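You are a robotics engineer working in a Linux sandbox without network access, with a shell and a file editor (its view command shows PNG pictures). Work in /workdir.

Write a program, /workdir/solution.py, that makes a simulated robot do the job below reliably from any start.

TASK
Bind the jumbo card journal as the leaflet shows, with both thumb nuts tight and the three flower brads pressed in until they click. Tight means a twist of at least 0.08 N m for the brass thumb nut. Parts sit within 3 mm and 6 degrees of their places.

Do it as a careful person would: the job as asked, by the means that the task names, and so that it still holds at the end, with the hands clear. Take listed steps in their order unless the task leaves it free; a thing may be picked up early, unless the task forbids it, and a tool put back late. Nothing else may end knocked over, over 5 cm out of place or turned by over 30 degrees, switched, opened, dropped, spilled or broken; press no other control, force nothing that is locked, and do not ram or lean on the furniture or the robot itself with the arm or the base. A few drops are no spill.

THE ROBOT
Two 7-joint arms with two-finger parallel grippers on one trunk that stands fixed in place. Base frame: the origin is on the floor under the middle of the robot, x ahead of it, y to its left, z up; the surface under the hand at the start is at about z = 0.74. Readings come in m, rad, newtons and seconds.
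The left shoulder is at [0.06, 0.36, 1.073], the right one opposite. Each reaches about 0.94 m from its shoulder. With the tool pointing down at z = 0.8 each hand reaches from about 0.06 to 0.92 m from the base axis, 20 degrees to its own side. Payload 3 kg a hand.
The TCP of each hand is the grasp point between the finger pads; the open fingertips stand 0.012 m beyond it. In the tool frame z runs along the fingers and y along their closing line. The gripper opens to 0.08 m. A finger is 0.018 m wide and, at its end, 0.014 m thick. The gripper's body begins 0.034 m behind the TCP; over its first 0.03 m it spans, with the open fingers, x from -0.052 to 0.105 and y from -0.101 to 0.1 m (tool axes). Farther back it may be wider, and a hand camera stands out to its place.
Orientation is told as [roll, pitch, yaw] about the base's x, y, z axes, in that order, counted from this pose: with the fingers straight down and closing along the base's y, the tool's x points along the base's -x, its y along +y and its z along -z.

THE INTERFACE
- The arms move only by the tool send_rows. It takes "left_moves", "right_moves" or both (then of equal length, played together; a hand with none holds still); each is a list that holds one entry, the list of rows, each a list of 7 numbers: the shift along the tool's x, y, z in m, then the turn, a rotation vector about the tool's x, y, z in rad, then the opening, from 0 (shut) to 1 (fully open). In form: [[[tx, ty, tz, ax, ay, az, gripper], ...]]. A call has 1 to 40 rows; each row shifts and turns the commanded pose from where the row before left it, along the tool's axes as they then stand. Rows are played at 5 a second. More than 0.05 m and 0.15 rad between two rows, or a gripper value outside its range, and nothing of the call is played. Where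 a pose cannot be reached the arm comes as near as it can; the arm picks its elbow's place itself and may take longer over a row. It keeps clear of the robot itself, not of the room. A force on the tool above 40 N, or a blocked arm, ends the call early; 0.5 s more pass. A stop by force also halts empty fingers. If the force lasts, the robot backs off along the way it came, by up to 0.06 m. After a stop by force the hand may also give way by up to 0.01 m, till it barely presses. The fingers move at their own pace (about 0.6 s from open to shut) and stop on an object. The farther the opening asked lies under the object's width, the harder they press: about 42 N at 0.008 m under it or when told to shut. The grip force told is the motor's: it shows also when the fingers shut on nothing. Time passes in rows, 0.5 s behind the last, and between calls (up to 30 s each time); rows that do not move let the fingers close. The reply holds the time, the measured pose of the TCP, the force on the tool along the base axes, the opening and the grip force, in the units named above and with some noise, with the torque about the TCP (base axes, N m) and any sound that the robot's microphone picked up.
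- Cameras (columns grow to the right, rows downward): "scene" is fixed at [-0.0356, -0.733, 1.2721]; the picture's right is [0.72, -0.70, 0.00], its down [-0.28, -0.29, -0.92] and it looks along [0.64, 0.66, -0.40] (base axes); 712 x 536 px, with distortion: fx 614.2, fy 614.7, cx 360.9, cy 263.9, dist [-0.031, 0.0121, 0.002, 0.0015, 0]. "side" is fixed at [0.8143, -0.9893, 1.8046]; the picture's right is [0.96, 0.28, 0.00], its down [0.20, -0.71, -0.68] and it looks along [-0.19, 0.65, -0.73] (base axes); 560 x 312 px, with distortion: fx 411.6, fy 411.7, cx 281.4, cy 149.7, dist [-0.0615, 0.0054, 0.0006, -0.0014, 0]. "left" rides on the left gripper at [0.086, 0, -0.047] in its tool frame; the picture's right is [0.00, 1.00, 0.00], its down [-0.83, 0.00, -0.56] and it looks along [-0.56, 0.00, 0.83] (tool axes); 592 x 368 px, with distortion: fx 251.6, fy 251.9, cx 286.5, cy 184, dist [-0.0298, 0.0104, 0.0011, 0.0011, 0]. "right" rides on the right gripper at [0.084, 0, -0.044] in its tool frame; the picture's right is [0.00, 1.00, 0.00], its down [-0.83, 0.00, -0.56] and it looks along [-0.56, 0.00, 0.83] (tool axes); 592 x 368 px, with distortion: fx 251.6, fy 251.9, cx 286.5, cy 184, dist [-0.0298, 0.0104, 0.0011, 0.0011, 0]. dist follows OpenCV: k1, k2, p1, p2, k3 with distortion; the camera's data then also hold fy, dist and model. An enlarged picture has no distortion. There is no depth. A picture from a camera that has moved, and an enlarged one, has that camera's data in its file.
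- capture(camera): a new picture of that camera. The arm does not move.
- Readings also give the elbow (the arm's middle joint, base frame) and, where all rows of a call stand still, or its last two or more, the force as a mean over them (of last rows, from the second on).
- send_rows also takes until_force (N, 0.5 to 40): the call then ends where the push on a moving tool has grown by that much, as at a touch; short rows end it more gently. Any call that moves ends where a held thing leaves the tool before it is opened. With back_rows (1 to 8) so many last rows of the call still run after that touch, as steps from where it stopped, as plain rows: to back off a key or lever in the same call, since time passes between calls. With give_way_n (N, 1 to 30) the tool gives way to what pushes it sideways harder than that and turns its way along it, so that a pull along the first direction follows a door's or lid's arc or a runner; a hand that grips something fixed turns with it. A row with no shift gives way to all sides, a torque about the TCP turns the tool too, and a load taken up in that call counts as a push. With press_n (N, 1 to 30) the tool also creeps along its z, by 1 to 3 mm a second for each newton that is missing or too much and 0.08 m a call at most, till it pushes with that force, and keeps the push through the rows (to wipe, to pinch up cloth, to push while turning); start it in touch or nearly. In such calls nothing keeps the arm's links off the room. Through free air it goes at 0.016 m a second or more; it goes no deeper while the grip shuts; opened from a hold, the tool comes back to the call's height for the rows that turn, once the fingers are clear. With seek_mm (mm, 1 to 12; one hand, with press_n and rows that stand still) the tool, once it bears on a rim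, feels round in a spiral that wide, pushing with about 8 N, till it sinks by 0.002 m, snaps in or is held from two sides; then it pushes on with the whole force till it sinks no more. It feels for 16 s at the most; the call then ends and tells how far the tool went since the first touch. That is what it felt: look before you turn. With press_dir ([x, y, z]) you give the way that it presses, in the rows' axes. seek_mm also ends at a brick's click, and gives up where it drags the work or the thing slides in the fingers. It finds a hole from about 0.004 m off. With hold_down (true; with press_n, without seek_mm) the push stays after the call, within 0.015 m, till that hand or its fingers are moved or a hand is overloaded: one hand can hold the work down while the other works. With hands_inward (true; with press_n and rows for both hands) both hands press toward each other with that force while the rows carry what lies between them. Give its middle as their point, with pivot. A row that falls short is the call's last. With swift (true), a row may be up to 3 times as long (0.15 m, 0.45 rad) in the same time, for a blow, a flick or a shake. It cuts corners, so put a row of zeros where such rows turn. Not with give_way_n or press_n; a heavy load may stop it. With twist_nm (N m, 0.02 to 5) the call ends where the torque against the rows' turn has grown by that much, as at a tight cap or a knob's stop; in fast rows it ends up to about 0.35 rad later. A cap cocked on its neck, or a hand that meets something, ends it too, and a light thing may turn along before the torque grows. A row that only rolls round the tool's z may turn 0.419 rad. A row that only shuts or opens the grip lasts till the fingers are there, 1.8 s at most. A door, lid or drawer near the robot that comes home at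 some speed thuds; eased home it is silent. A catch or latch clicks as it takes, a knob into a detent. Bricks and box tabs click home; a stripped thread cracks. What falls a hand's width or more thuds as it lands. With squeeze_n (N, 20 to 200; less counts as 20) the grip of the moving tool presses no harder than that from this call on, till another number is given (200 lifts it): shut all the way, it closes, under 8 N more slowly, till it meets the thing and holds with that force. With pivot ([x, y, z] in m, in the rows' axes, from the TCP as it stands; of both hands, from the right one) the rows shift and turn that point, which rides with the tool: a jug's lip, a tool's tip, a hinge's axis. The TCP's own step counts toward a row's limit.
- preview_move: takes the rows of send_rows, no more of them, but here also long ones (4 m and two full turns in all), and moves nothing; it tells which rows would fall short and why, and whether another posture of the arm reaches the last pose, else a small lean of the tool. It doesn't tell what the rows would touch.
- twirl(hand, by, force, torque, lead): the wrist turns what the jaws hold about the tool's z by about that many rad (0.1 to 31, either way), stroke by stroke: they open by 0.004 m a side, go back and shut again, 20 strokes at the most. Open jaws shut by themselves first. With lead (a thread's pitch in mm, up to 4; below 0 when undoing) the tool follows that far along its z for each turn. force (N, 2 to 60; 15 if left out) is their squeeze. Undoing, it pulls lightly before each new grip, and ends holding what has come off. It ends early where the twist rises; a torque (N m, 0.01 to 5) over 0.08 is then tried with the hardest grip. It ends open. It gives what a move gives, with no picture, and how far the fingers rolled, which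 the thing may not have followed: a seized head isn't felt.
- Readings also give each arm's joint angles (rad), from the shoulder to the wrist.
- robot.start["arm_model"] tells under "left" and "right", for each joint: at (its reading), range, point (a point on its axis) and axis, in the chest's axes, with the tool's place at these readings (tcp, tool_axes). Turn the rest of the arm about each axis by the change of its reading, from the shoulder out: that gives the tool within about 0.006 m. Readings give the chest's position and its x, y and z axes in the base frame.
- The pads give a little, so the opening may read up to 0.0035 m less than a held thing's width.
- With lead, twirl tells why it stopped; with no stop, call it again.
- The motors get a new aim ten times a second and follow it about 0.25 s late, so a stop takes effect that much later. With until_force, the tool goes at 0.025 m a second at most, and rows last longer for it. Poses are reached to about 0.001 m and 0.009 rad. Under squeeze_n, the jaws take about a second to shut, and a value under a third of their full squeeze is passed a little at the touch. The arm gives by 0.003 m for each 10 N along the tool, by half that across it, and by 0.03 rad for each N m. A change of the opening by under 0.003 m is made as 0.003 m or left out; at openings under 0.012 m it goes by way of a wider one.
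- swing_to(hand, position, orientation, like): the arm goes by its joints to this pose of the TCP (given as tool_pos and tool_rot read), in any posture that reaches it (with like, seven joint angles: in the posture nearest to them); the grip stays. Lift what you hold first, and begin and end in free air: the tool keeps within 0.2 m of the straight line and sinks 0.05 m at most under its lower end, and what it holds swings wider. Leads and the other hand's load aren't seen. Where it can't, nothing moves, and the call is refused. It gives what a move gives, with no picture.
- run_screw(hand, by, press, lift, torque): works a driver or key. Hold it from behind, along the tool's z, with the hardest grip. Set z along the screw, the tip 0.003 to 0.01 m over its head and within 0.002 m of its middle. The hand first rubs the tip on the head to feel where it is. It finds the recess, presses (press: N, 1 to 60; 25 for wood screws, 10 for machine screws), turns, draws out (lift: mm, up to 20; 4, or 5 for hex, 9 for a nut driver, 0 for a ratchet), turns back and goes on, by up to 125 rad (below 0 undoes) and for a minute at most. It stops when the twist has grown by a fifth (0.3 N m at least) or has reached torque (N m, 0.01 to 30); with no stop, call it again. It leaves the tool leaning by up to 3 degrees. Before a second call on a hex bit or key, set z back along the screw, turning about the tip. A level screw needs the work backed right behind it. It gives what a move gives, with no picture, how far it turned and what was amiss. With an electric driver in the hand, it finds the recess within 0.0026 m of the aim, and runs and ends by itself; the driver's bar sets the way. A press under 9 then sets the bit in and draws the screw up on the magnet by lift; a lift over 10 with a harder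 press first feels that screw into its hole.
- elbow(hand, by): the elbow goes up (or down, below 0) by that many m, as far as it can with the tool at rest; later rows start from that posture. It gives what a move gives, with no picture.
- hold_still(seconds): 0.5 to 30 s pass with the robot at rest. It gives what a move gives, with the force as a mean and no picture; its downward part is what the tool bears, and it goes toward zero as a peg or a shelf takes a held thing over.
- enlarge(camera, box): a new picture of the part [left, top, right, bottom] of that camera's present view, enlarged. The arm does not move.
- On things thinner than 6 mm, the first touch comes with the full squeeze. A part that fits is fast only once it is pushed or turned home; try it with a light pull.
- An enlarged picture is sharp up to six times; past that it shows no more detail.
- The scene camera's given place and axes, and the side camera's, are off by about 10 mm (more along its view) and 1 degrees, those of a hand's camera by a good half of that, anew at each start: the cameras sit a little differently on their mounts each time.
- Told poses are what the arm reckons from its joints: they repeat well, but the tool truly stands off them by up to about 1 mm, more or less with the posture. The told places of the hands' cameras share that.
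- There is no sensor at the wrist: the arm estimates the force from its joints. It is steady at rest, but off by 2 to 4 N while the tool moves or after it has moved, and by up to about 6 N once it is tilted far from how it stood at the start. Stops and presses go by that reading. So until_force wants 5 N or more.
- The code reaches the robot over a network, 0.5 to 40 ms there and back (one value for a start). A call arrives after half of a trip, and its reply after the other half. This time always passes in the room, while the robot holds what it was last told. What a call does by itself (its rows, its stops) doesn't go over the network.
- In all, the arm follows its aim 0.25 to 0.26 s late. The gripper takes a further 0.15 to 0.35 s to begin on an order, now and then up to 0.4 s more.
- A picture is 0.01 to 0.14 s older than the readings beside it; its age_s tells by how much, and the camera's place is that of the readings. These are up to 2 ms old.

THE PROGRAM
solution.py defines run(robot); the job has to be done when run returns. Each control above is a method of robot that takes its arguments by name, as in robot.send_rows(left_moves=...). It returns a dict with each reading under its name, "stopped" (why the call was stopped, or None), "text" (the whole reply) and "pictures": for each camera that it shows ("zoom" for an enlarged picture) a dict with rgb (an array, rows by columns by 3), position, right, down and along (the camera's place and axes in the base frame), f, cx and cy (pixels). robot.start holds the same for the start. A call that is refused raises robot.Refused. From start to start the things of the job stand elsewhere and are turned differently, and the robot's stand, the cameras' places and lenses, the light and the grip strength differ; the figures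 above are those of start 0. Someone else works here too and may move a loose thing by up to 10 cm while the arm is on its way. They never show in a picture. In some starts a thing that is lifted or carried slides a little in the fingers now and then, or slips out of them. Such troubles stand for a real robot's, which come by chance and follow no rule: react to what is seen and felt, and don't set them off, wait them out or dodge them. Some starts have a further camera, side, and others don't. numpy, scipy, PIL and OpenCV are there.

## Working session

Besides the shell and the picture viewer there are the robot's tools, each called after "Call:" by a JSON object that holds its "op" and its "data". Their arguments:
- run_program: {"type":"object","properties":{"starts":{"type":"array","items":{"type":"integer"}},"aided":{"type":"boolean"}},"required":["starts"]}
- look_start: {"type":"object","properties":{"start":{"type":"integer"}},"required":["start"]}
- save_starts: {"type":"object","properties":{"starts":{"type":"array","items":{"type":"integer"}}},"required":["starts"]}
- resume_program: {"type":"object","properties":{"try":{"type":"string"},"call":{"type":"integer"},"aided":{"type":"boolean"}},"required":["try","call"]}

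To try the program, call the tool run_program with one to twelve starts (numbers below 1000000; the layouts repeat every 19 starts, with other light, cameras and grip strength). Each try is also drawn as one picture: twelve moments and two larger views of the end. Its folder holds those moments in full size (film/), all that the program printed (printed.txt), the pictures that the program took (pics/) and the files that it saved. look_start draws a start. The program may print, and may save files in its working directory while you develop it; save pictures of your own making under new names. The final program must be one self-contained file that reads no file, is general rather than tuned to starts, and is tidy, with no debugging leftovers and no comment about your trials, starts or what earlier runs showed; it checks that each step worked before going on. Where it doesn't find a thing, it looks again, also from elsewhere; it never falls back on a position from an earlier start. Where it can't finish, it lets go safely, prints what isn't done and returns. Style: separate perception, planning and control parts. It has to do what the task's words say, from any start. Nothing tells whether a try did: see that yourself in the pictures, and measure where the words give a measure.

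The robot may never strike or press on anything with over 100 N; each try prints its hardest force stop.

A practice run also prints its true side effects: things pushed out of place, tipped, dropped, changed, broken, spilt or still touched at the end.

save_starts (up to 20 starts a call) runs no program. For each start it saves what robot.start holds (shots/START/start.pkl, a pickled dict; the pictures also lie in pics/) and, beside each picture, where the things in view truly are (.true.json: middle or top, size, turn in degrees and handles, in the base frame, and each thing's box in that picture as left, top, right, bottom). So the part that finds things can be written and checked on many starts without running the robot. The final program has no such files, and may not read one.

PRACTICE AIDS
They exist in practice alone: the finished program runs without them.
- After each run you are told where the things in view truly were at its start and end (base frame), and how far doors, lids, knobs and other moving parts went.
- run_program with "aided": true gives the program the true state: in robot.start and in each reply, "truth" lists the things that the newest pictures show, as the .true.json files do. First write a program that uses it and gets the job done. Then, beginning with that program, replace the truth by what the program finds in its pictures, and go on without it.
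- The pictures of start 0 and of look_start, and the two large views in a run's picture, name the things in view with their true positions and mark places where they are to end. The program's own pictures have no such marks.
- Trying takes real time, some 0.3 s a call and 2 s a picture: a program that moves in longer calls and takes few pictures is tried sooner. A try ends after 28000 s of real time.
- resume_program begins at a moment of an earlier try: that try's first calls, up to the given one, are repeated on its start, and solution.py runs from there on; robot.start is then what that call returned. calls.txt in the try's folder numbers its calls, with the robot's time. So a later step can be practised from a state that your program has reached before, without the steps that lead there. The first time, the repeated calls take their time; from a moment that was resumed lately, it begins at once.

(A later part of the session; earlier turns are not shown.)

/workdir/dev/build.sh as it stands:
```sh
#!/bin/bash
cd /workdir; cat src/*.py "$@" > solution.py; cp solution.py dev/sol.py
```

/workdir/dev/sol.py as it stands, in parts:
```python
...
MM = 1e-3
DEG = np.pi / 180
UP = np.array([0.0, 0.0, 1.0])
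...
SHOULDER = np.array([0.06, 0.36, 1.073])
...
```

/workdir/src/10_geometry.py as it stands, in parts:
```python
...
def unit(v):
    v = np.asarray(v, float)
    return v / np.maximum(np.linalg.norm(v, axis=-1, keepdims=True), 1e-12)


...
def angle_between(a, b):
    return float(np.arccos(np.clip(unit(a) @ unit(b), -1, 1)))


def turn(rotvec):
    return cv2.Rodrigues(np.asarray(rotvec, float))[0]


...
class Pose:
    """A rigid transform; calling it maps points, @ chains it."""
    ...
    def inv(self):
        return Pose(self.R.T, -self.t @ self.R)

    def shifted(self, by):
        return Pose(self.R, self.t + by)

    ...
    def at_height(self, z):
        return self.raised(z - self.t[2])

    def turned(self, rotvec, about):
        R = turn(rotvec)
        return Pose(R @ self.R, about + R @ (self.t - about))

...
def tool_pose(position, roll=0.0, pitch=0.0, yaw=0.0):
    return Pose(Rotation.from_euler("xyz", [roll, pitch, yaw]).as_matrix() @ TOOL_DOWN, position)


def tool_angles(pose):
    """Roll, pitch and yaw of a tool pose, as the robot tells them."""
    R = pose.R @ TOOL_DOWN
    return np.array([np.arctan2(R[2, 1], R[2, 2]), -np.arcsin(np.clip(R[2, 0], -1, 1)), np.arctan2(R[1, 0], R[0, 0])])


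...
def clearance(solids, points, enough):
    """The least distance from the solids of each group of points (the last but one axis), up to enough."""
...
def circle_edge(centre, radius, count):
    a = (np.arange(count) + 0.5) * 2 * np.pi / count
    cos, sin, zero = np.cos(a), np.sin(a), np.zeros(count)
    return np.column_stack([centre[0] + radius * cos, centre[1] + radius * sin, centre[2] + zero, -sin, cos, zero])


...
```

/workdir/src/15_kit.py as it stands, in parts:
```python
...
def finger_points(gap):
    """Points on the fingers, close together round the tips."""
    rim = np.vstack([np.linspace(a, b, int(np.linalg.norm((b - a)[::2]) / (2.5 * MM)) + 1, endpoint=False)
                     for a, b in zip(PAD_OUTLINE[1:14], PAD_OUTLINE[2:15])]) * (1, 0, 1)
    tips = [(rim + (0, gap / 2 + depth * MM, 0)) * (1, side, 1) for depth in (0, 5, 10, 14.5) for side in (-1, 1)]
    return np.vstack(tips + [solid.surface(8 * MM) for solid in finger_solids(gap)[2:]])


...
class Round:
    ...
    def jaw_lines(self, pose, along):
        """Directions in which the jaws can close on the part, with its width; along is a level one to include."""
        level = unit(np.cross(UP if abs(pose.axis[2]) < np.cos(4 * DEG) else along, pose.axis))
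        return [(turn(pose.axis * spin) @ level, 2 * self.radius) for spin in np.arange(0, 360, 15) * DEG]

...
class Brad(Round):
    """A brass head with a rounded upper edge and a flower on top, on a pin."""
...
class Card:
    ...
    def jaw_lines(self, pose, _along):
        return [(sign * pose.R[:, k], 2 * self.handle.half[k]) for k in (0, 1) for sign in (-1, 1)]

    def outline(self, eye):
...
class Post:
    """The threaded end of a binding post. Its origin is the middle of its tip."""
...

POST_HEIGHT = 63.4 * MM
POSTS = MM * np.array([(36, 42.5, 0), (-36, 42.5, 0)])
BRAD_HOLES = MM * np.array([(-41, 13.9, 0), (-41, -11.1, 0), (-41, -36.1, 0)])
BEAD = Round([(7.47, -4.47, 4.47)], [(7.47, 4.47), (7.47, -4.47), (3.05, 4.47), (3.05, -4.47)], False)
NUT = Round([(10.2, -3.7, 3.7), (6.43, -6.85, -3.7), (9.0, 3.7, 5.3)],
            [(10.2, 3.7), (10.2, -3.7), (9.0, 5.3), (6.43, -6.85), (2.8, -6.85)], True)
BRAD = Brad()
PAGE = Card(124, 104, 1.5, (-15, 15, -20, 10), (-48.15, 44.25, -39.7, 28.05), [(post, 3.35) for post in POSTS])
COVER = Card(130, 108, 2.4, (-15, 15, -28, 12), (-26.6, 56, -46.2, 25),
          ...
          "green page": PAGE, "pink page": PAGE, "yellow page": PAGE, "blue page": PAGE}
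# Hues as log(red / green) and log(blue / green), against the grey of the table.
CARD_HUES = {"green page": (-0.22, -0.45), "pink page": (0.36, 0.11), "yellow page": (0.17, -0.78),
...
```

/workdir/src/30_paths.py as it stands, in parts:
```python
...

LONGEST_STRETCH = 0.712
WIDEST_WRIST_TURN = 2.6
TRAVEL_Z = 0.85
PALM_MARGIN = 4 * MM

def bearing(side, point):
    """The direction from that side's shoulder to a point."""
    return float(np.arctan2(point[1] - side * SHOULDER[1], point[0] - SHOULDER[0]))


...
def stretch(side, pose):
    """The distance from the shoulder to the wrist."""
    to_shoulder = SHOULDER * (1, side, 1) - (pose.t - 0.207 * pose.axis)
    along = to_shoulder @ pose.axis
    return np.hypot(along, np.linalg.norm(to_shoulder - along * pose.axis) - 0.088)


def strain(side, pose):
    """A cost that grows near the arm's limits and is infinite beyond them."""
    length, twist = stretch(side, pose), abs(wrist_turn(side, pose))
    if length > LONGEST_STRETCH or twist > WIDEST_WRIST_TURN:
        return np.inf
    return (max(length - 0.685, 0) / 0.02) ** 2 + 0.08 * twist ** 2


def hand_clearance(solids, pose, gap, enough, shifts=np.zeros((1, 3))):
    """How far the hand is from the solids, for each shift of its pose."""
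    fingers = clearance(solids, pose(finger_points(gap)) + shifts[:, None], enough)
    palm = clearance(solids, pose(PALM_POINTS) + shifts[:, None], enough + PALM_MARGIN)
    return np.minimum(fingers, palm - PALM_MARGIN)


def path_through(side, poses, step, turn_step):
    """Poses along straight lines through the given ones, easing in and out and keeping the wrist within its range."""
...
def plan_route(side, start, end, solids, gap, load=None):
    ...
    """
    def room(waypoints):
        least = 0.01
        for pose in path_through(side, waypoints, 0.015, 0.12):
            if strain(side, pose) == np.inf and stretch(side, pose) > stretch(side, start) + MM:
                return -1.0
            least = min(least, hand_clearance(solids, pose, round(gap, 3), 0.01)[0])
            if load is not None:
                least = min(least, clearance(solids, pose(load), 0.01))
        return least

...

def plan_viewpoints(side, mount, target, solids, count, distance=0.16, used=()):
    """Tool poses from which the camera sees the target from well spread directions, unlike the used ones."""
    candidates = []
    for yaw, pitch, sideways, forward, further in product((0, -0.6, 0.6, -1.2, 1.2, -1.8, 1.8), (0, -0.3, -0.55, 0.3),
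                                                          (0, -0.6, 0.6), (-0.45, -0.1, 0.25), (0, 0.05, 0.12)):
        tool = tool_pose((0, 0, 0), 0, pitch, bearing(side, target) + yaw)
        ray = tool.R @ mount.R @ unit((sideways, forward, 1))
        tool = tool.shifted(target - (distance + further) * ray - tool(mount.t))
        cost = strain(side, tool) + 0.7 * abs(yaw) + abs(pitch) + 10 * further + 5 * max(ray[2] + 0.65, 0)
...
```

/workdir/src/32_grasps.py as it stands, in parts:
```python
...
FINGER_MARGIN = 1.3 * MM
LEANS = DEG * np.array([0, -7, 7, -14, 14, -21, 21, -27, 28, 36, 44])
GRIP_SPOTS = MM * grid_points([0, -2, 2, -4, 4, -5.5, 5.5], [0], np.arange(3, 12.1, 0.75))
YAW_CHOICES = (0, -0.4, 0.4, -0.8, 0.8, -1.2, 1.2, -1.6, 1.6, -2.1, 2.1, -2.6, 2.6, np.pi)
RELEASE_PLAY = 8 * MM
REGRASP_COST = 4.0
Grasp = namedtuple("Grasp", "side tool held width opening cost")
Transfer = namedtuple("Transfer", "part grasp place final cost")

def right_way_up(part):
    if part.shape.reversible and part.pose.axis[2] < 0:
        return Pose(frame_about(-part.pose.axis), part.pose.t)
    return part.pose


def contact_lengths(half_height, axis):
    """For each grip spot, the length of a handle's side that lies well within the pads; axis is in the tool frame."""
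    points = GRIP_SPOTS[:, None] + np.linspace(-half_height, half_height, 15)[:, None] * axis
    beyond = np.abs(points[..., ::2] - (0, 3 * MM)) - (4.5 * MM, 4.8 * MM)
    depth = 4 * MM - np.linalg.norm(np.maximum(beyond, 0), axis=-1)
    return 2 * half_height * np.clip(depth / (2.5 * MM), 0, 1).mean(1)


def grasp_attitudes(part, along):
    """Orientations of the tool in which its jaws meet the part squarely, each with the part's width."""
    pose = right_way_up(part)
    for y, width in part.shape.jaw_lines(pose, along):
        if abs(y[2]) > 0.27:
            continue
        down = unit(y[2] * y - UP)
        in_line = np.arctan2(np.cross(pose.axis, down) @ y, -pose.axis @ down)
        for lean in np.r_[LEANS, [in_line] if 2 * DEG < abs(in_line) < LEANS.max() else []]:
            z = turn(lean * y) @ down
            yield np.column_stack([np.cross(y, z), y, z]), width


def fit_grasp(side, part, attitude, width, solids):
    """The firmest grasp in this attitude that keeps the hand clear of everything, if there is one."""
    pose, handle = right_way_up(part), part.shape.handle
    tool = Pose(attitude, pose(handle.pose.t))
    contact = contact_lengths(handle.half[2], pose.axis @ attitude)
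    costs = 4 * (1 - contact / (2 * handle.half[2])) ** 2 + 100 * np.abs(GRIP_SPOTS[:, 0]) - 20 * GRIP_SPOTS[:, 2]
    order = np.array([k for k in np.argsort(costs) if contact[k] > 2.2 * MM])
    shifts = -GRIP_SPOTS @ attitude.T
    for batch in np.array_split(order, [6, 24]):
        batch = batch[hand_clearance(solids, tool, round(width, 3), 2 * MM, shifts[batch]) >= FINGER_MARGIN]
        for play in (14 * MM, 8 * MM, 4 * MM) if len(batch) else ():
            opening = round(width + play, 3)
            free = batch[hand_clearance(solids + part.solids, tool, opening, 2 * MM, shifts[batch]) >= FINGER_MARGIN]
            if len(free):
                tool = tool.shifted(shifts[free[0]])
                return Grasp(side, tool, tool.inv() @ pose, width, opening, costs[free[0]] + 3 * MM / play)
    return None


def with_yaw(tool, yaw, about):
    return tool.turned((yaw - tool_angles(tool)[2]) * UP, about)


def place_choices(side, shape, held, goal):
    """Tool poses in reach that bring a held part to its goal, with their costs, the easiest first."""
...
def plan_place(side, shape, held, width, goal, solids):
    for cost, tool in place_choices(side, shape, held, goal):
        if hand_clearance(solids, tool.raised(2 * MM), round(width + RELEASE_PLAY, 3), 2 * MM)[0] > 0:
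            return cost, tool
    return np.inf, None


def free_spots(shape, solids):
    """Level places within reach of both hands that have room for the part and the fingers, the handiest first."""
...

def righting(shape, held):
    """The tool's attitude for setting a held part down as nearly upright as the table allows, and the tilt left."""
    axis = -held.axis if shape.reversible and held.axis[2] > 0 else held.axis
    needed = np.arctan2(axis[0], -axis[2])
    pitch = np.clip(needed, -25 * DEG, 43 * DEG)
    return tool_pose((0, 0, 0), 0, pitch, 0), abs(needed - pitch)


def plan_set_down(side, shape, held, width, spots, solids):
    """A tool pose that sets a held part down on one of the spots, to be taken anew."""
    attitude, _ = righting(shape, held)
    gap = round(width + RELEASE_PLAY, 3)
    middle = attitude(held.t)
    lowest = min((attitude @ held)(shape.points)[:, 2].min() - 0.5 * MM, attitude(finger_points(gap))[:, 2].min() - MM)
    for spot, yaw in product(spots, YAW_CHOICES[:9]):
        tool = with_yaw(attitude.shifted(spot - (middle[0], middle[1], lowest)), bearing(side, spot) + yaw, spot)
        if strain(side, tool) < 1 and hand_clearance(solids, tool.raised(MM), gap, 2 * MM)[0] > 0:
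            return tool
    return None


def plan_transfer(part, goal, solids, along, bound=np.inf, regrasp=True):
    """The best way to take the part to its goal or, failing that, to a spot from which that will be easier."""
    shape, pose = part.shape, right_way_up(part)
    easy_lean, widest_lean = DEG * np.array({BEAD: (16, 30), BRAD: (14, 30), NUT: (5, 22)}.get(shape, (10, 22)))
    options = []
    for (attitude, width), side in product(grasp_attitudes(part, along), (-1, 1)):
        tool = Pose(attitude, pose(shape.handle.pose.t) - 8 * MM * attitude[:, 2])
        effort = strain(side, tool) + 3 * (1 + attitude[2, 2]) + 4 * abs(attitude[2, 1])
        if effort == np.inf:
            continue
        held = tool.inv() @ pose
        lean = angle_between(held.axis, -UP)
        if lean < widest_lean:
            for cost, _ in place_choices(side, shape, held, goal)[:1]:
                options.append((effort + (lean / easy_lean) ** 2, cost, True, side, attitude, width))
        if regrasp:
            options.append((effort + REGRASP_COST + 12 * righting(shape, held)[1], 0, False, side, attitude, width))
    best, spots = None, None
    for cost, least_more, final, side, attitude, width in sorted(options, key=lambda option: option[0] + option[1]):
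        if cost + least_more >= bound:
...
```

View /workdir/pics/m.png

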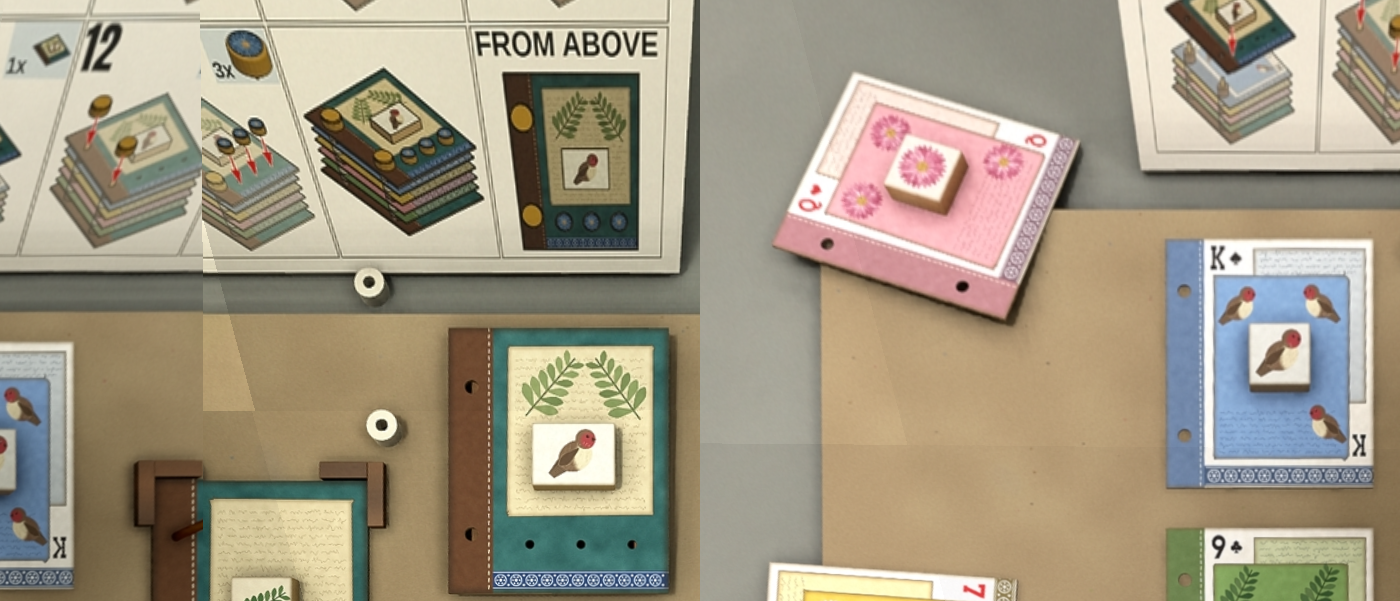

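```bash
cd /workdir && export OMP_NUM_THREADS=1 && cp -r src /tmp/src_old && python3 - <<'E'
def sub(p,a,b):
    s=open(p).read(); assert s.count(a)==1,(p,a,s.count(a)); open(p,'w').write(s.replace(a,b))
k='src/15_kit.py'
sub(k,'''        """Directions in which the jaws can close on the part, with its width; along is a level one to include."""''',
'''        """Lines (direction, middle, width) along which the jaws can close; along is a level direction to include."""''')
sub(k,'''@ level, 2 * self.radius) for spin''','''@ level, pose.t, 2 * self.radius) for spin''')
sub(k,'''        return [(sign * pose.R[:, k], 2 * self.handle.half[k]) for k in (0, 1) for sign in (-1, 1)]
''','''        return [(sign * pose.R[:, k], pose(self.handle.pose.t) + aside * pose.R[:, 1 - k], 2 * self.handle.half[k])
                for k, sign, aside in product((0, 1), (-1, 1), (0, -0.01, 0.01))]
''')
sub(k,'''POST_HEIGHT = 63.4 * MM
''','''class Hole:
    """The rim of a hole for a brad."""

    @staticmethod
    def outline(_eye):
        return circle_edge((0, 0, 0), 2.1 * MM, 28)


POST_HEIGHT = 63.4 * MM
THREAD_LENGTH = 8 * MM
THREAD_PITCH = 0.8 * MM
''')
sub(k,'''BRAD = Brad()
''','''BRAD, POST, HOLE = Brad(), Post(), Hole()
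''')
sub(k,'''# Hues as log''','''LAYERS = (("brown bead", "green page"), ("white bead", "pink page"), ("brown bead", "yellow page"),
          ("white bead", "blue page"), ("brown bead", "front cover"))
# Hues as log''')

p='src/30_paths.py'
sub(p,'''LONGEST_STRETCH = 0.712
WIDEST_WRIST_TURN = 2.6
TRAVEL_Z = 0.85
''','''LONGEST_STRETCH = 0.715
WIDEST_WRIST_TURN = 2.6
FARTHEST_ACROSS = 0.22
TRAVEL_HEIGHTS = (0.805, 0.85, 0.89, 0.93)
TRAVEL_MARGIN = 0.015
OVER_POSTS_Z = 0.85
''')
sub(p,'''twist > WIDEST_WRIST_TURN:
''','''twist > WIDEST_WRIST_TURN or side * pose.t[1] < -FARTHEST_ACROSS:
''')
sub(p,'''def hand_clearance(''','''def leaned_into_reach(side, pose, about):
    """The pose, leaning outwards about a point by the few degrees that the arm may need to reach it."""
    axis = turn(bearing(side, about) * UP) @ (0, -1, 0)
    for _ in range(12):
        if stretch(side, pose) > LONGEST_STRETCH - 2 * MM:
            pose = pose.turned(0.5 * DEG * axis, about)
    return pose


def drawn_into_reach(side, pose):
    away = turn(bearing(side, pose.t) * UP)[:, 0]
    return pose.shifted(-1.2 * max(stretch(side, pose) - LONGEST_STRETCH + 5 * MM, 0) * away)


def hand_clearance(''')
s=open(p).read()
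a=s.index('    def room(waypoints):'); b=s.index('def plan_viewpoints')
s=s[:a]+'''    def room_at(pose):
        if stretch(side, pose) > max(LONGEST_STRETCH, stretch(side, start)) + MM:
            return -1.0
        room = hand_clearance(solids, pose, round(gap, 3), TRAVEL_MARGIN)[0]
        return room if load is None else min(room, clearance(solids, pose(load), TRAVEL_MARGIN))

    def drawn_in(pose):
        away = (pose.t - SHOULDER * (1, side, 1)) * (1, 1, 0)
        return pose.shifted(-unit(away) * max(np.linalg.norm(away) - 0.58, 0))

    routes, wanted = [], min(room_at(start), room_at(end)) - MM
    for z in TRAVEL_HEIGHTS:
        first, last = (pose.at_height(max(pose.t[2], z)) for pose in (start, end))
        for waypoints in ([first, last], [first, drawn_in(first), drawn_in(last), last]):
            routes.append((min(map(room_at, path_through(side, waypoints, 0.012, 0.1))), waypoints + [end]))
            if routes[-1][0] >= max(wanted, 8 * MM):
                return routes[-1][1]
    return max(routes, key=lambda route: route[0])[1]


'''+s[b:]
s+='''def plan_sightings(side, place):
    """Tool poses near a placing pose and turned like it, so that what is seen from them shares the arm's error there."""
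    heading = turn(tool_angles(place)[2] * UP)
    return [drawn_into_reach(side, place.shifted(heading @ shift).at_height(OVER_POSTS_Z + 0.005))
            for shift in ((0.03, 0.045, 0), (0, 0, 0), (0.03, -0.045, 0))]


'''
open(p,'w').write(s)

g='src/32_grasps.py'
sub(g,'-21, 21, -27, 28, 36, 44])','-21, 21, -27, 27, -30, 32, 37, 42, 47])\nSET_DOWN_LEANS = (-32 * DEG, 51 * DEG)')
sub(g,'''    """Orientations of the tool in which its jaws meet the part squarely, each with the part's width."""''',
'''    """Poses at the middle of a jaw line in which the jaws meet the part squarely, each with the part's width."""''')
sub(g,'for y, width in part.shape','for y, middle, width in part.shape')
sub(g,'yield np.column_stack([np.cross(y, z), y, z]), width','yield Pose(np.column_stack([np.cross(y, z), y, z]), middle), width')
sub(g,'def fit_grasp(side, part, attitude, width, solids):','def fit_grasp(side, part, tool, width, solids):')
sub(g,'''    tool = Pose(attitude, pose(handle.pose.t))
    contact = contact_lengths(handle.half[2], pose.axis @ attitude)''','''    contact = contact_lengths(handle.half[2], pose.axis @ tool.R)''')
sub(g,'''    order = np.array([k for k in np.argsort(costs) if contact[k] > 2.2 * MM])
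    shifts = -GRIP_SPOTS @ attitude.T
    for batch in np.array_split(order, [6, 24]):
''','''    shifts = -GRIP_SPOTS @ tool.R.T
    order = [k for k in np.argsort(costs) if contact[k] > 2.2 * MM and strain(side, tool.shifted(shifts[k])) < np.inf]
    for batch in filter(len, np.array_split(order, [6, 24])):
''')
s=open(g).read()
a=s.index('def righting(')
s=s[:a]+'''def righting(shape, held):
    """The tool's pitch for setting a held part down as nearly upright as the table allows, and the tilt left."""
    axis = -held.axis if shape.reversible and held.axis[2] > 0 else held.axis
    needed = np.arctan2(axis[0], -axis[2])
    pitch = np.clip(needed, *SET_DOWN_LEANS)
    return pitch, abs(needed - pitch)


def plan_set_down(side, shape, held, width, spots, solids):
    """A tool pose that sets a held part down on one of the spots, to be taken anew."""
    gap = round(width + RELEASE_PLAY, 3)
    for share in (1, 0.97, 0.94, 0.9, 0.8):
        attitude = tool_pose((0, 0, 0), 0, share * righting(shape, held)[0], 0)
        middle = attitude(held.t)
        lowest = min((attitude @ held)(shape.points)[:, 2].min(), attitude(finger_points(gap))[:, 2].min() - MM)
        for spot, yaw in product(spots, YAW_CHOICES[:7]):
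            tool = with_yaw(attitude.shifted(spot - (middle[0], middle[1], lowest)), bearing(side, spot) + yaw, spot)
            if strain(side, tool) < 1 and hand_clearance(solids, tool, gap, 2 * MM)[0] > 0:
                return tool
    return None


def transfer_options(part, goal, along, failed):
    """Ways to take hold of the part, the most promising first; grasps like the failed ones count as worse."""
    shape, pose = part.shape, right_way_up(part)
    easy_lean, widest_lean = DEG * np.array({BEAD: (16, 30), BRAD: (14, 30), NUT: (8, 22)}.get(shape, (10, 22)))
    options = []
    for (attitude, width), side in product(grasp_attitudes(part, along), (-1, 1)):
        tool = attitude.shifted(-9 * MM * attitude.axis)
        if strain(side, drawn_into_reach(side, tool)) == np.inf or stretch(side, tool) > LONGEST_STRETCH + 6 * MM:
            continue
        effort = min(strain(side, tool), 3) + 3 * (1 + tool.R[2, 2]) + 4 * abs(tool.R[2, 1])
        effort += 100 * np.linalg.norm(attitude.t - pose(shape.handle.pose.t))
        effort += sum(2.0 for grasp in failed if grasp.side == side and np.linalg.norm(grasp.tool.R - tool.R) < 0.45)
        held = tool.inv() @ pose
        lean = angle_between(held.axis, -UP)
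        if lean < widest_lean:
            for cost, _ in place_choices(side, shape, held, goal)[:1]:
                options.append(Option(effort + (lean / easy_lean) ** 2, cost, True, side, attitude, width))
        options.append(Option(effort + REGRASP_COST + 12 * righting(shape, held)[1], 0, False, side, attitude, width))
    return sorted(options, key=lambda option: option.cost + option.least_more)


def plan_transfer(part, goal, solids, along, failed=(), bound=np.inf):
    """The best way to take the part to its goal or, failing that, to a spot from which that will be easier."""
    best, spots = None, None
    for option in transfer_options(part, goal, along, failed):
        if option.cost + option.least_more >= bound:
            break
        grasp = fit_grasp(option.side, part, option.attitude, option.width, solids)
        if grasp is None or option.cost + grasp.cost >= bound:
            continue
        if option.final:
            more, place = plan_place(grasp.side, part.shape, grasp.held, grasp.width, goal, solids)
        else:
            spots = free_spots(part.shape, solids) if spots is None else spots
            more, place = 0, plan_set_down(grasp.side, part.shape, grasp.held, grasp.width, spots, solids)
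        if place is not None and option.cost + grasp.cost + more < bound:
            best = Transfer(part, grasp, place, option.final, option.cost + grasp.cost + more)
            bound = best.cost - 0.3
    return best


'''
s=s.replace('''Transfer = namedtuple(''','''Option = namedtuple("Option", "cost least_more final side attitude width")
Transfer = namedtuple(''')
open(g,'w').write(s)
E
dev/build.sh; (python3 dev/e_plan.py 0 1 3 4 5 6 > /tmp/a.txt 2>&1 & python3 dev/e_plan.py 7 8 9 13 15 17 > /tmp/b.txt 2>&1; wait); cat /tmp/a.txt /tmp/b.txt
```

```text
0 time 6.9
1 pink page [0.833 0.244 0.752] tilt 0 L stage [ 0. -7. 12.] [0.  9.7] [  0.  -7. -35.] left 0 c4.8 g0.7 1.1s
1 blue page [0.838 0.065 0.751] tilt 0 L stage [  0. -21.   0.] [5.5 9. ] [  0. -21. -35.] left 0 c5.6 g1.1 1.2s
1 nut [ 0.723 -0.462  0.75 ] tilt 90 R stage [  0. -30.  89.] [0.  8.2] [ 0. 48. 67.] left 12 c6.4 g0.1 0.3s
1 time 11.9
3 pink page [0.872 0.321 0.75 ] tilt 7 L stage [  4. -21.  32.] [4.  9.8] [  0. -27. -39.] left 0 c5.7 g1.1 1.3s
3 white bead [ 0.881 -0.083  0.744] tilt 0 R stage [ -0.  32. 180.] [-2.  11.3] [ 0. 32. 45.] left 0 c7.7 g1.6 1.8s
3 time 10.5
4 time 8.2
5 nut [ 0.752 -0.264  0.756] tilt 0 R final [ -0. -14.  45.] [0.  8.2] [  0. -14.  34.] left 0 c4.1 g0.2 0.2s
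5 nut [ 0.876 -0.258  0.747] tilt 0 R stage [  0. -21.  -0.] [2.  7.5] [  0. -21.  45.] left 0 c4.6 g0.3 0.4s
5 time 9.3
6 nut [ 0.758 -0.478  0.746] tilt 180 R stage [ -0. -30.  45.] [0.  9.8] [ 0. 51. 47.] left 99 c25.8 g0.6 0.7s
6 brad [ 0.489 -0.345  0.744] tilt 180 R stage [ -0. -30.  15.] [4.  9.7] [ 0. 48. 47.] left 102 c26.2 g0.9 1.6s
6 time 10.2
7 nut [ 0.826 -0.46   0.749] tilt 31 R stage [ -0.  14. 105.] [-5.5  3.8] [ 0. 45.  3.] left 0 c5.6 g1.4 0.6s
7 time 6.0
8 white bead [0.825 0.058 0.747] tilt 90 L stage [  0. -21.   4.] [5.5 8.2] [   0.   48. -123.] left 159 c9.2 g1.0 1.6s
8 time 9.3
9 white bead [0.502 0.192 0.747] tilt 90 L stage [  0. -30.   7.] [0.  8.2] [  0.  48. -72.] left 168 c6.5 g0.1 0.5s
9 brad [ 0.501 -0.156  0.748] tilt 93 R stage [ -0. -30.   2.] [0.  8.2] [  0.  49. 106.] left 14 c7.1 g0.0 0.6s
9 time 7.2
13 time 7.3
15 pink page [0.926 0.389 0.748] tilt 4 L stage [ -2. -30. -20.] [-2.8 15.3] [  0. -32. -33.] left 2 c8.5 g1.3 0.9s
15 front cover [ 0.837 -0.08   0.76 ] tilt 0 R final [ -0. -14.  -0.] [4. 9.] [ -0. -14.  -0.] left 0 c4.6 g0.9 0.1s
15 white bead [0.892 0.137 0.755] tilt 0 L final [  0. -27. -30.] [4.  8.3] [  0. -27. -19.] left 0 c5.1 g0.7 0.2s
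15 brown bead [ 0.623 -0.329  0.745] tilt 0 R stage [-0. -0. 45.] [0. 9.] [ 0. -0. 32.] left 0 c4.5 g0.5 1.2s
15 nut [ 0.755 -0.314  0.747] tilt 0 R stage [ 0. -0. 90.] [0.  6.8] [ 0.  0. 32.] left 0 c4.1 g0.1 0.4s
15 white bead [ 0.691 -0.21   0.755] tilt 0 L final [  0. -21. -45.] [4. 9.] [  0. -21. -19.] left 0 c4.0 g0.9 0.4s
15 brown bead [ 0.899 -0.199  0.754] tilt 0 R stage [ -0. -30.  15.] [4.  9.8] [  0. -30.  32.] left 0 c5.7 g1.1 1.3s
15 nut [ 0.846 -0.171  0.757] tilt 0 R stage [  0. -14.  30.] [0.  8.2] [  0. -14.  32.] left 0 c4.3 g0.2 0.3s
15 time 9.1
17 time 6.1
```

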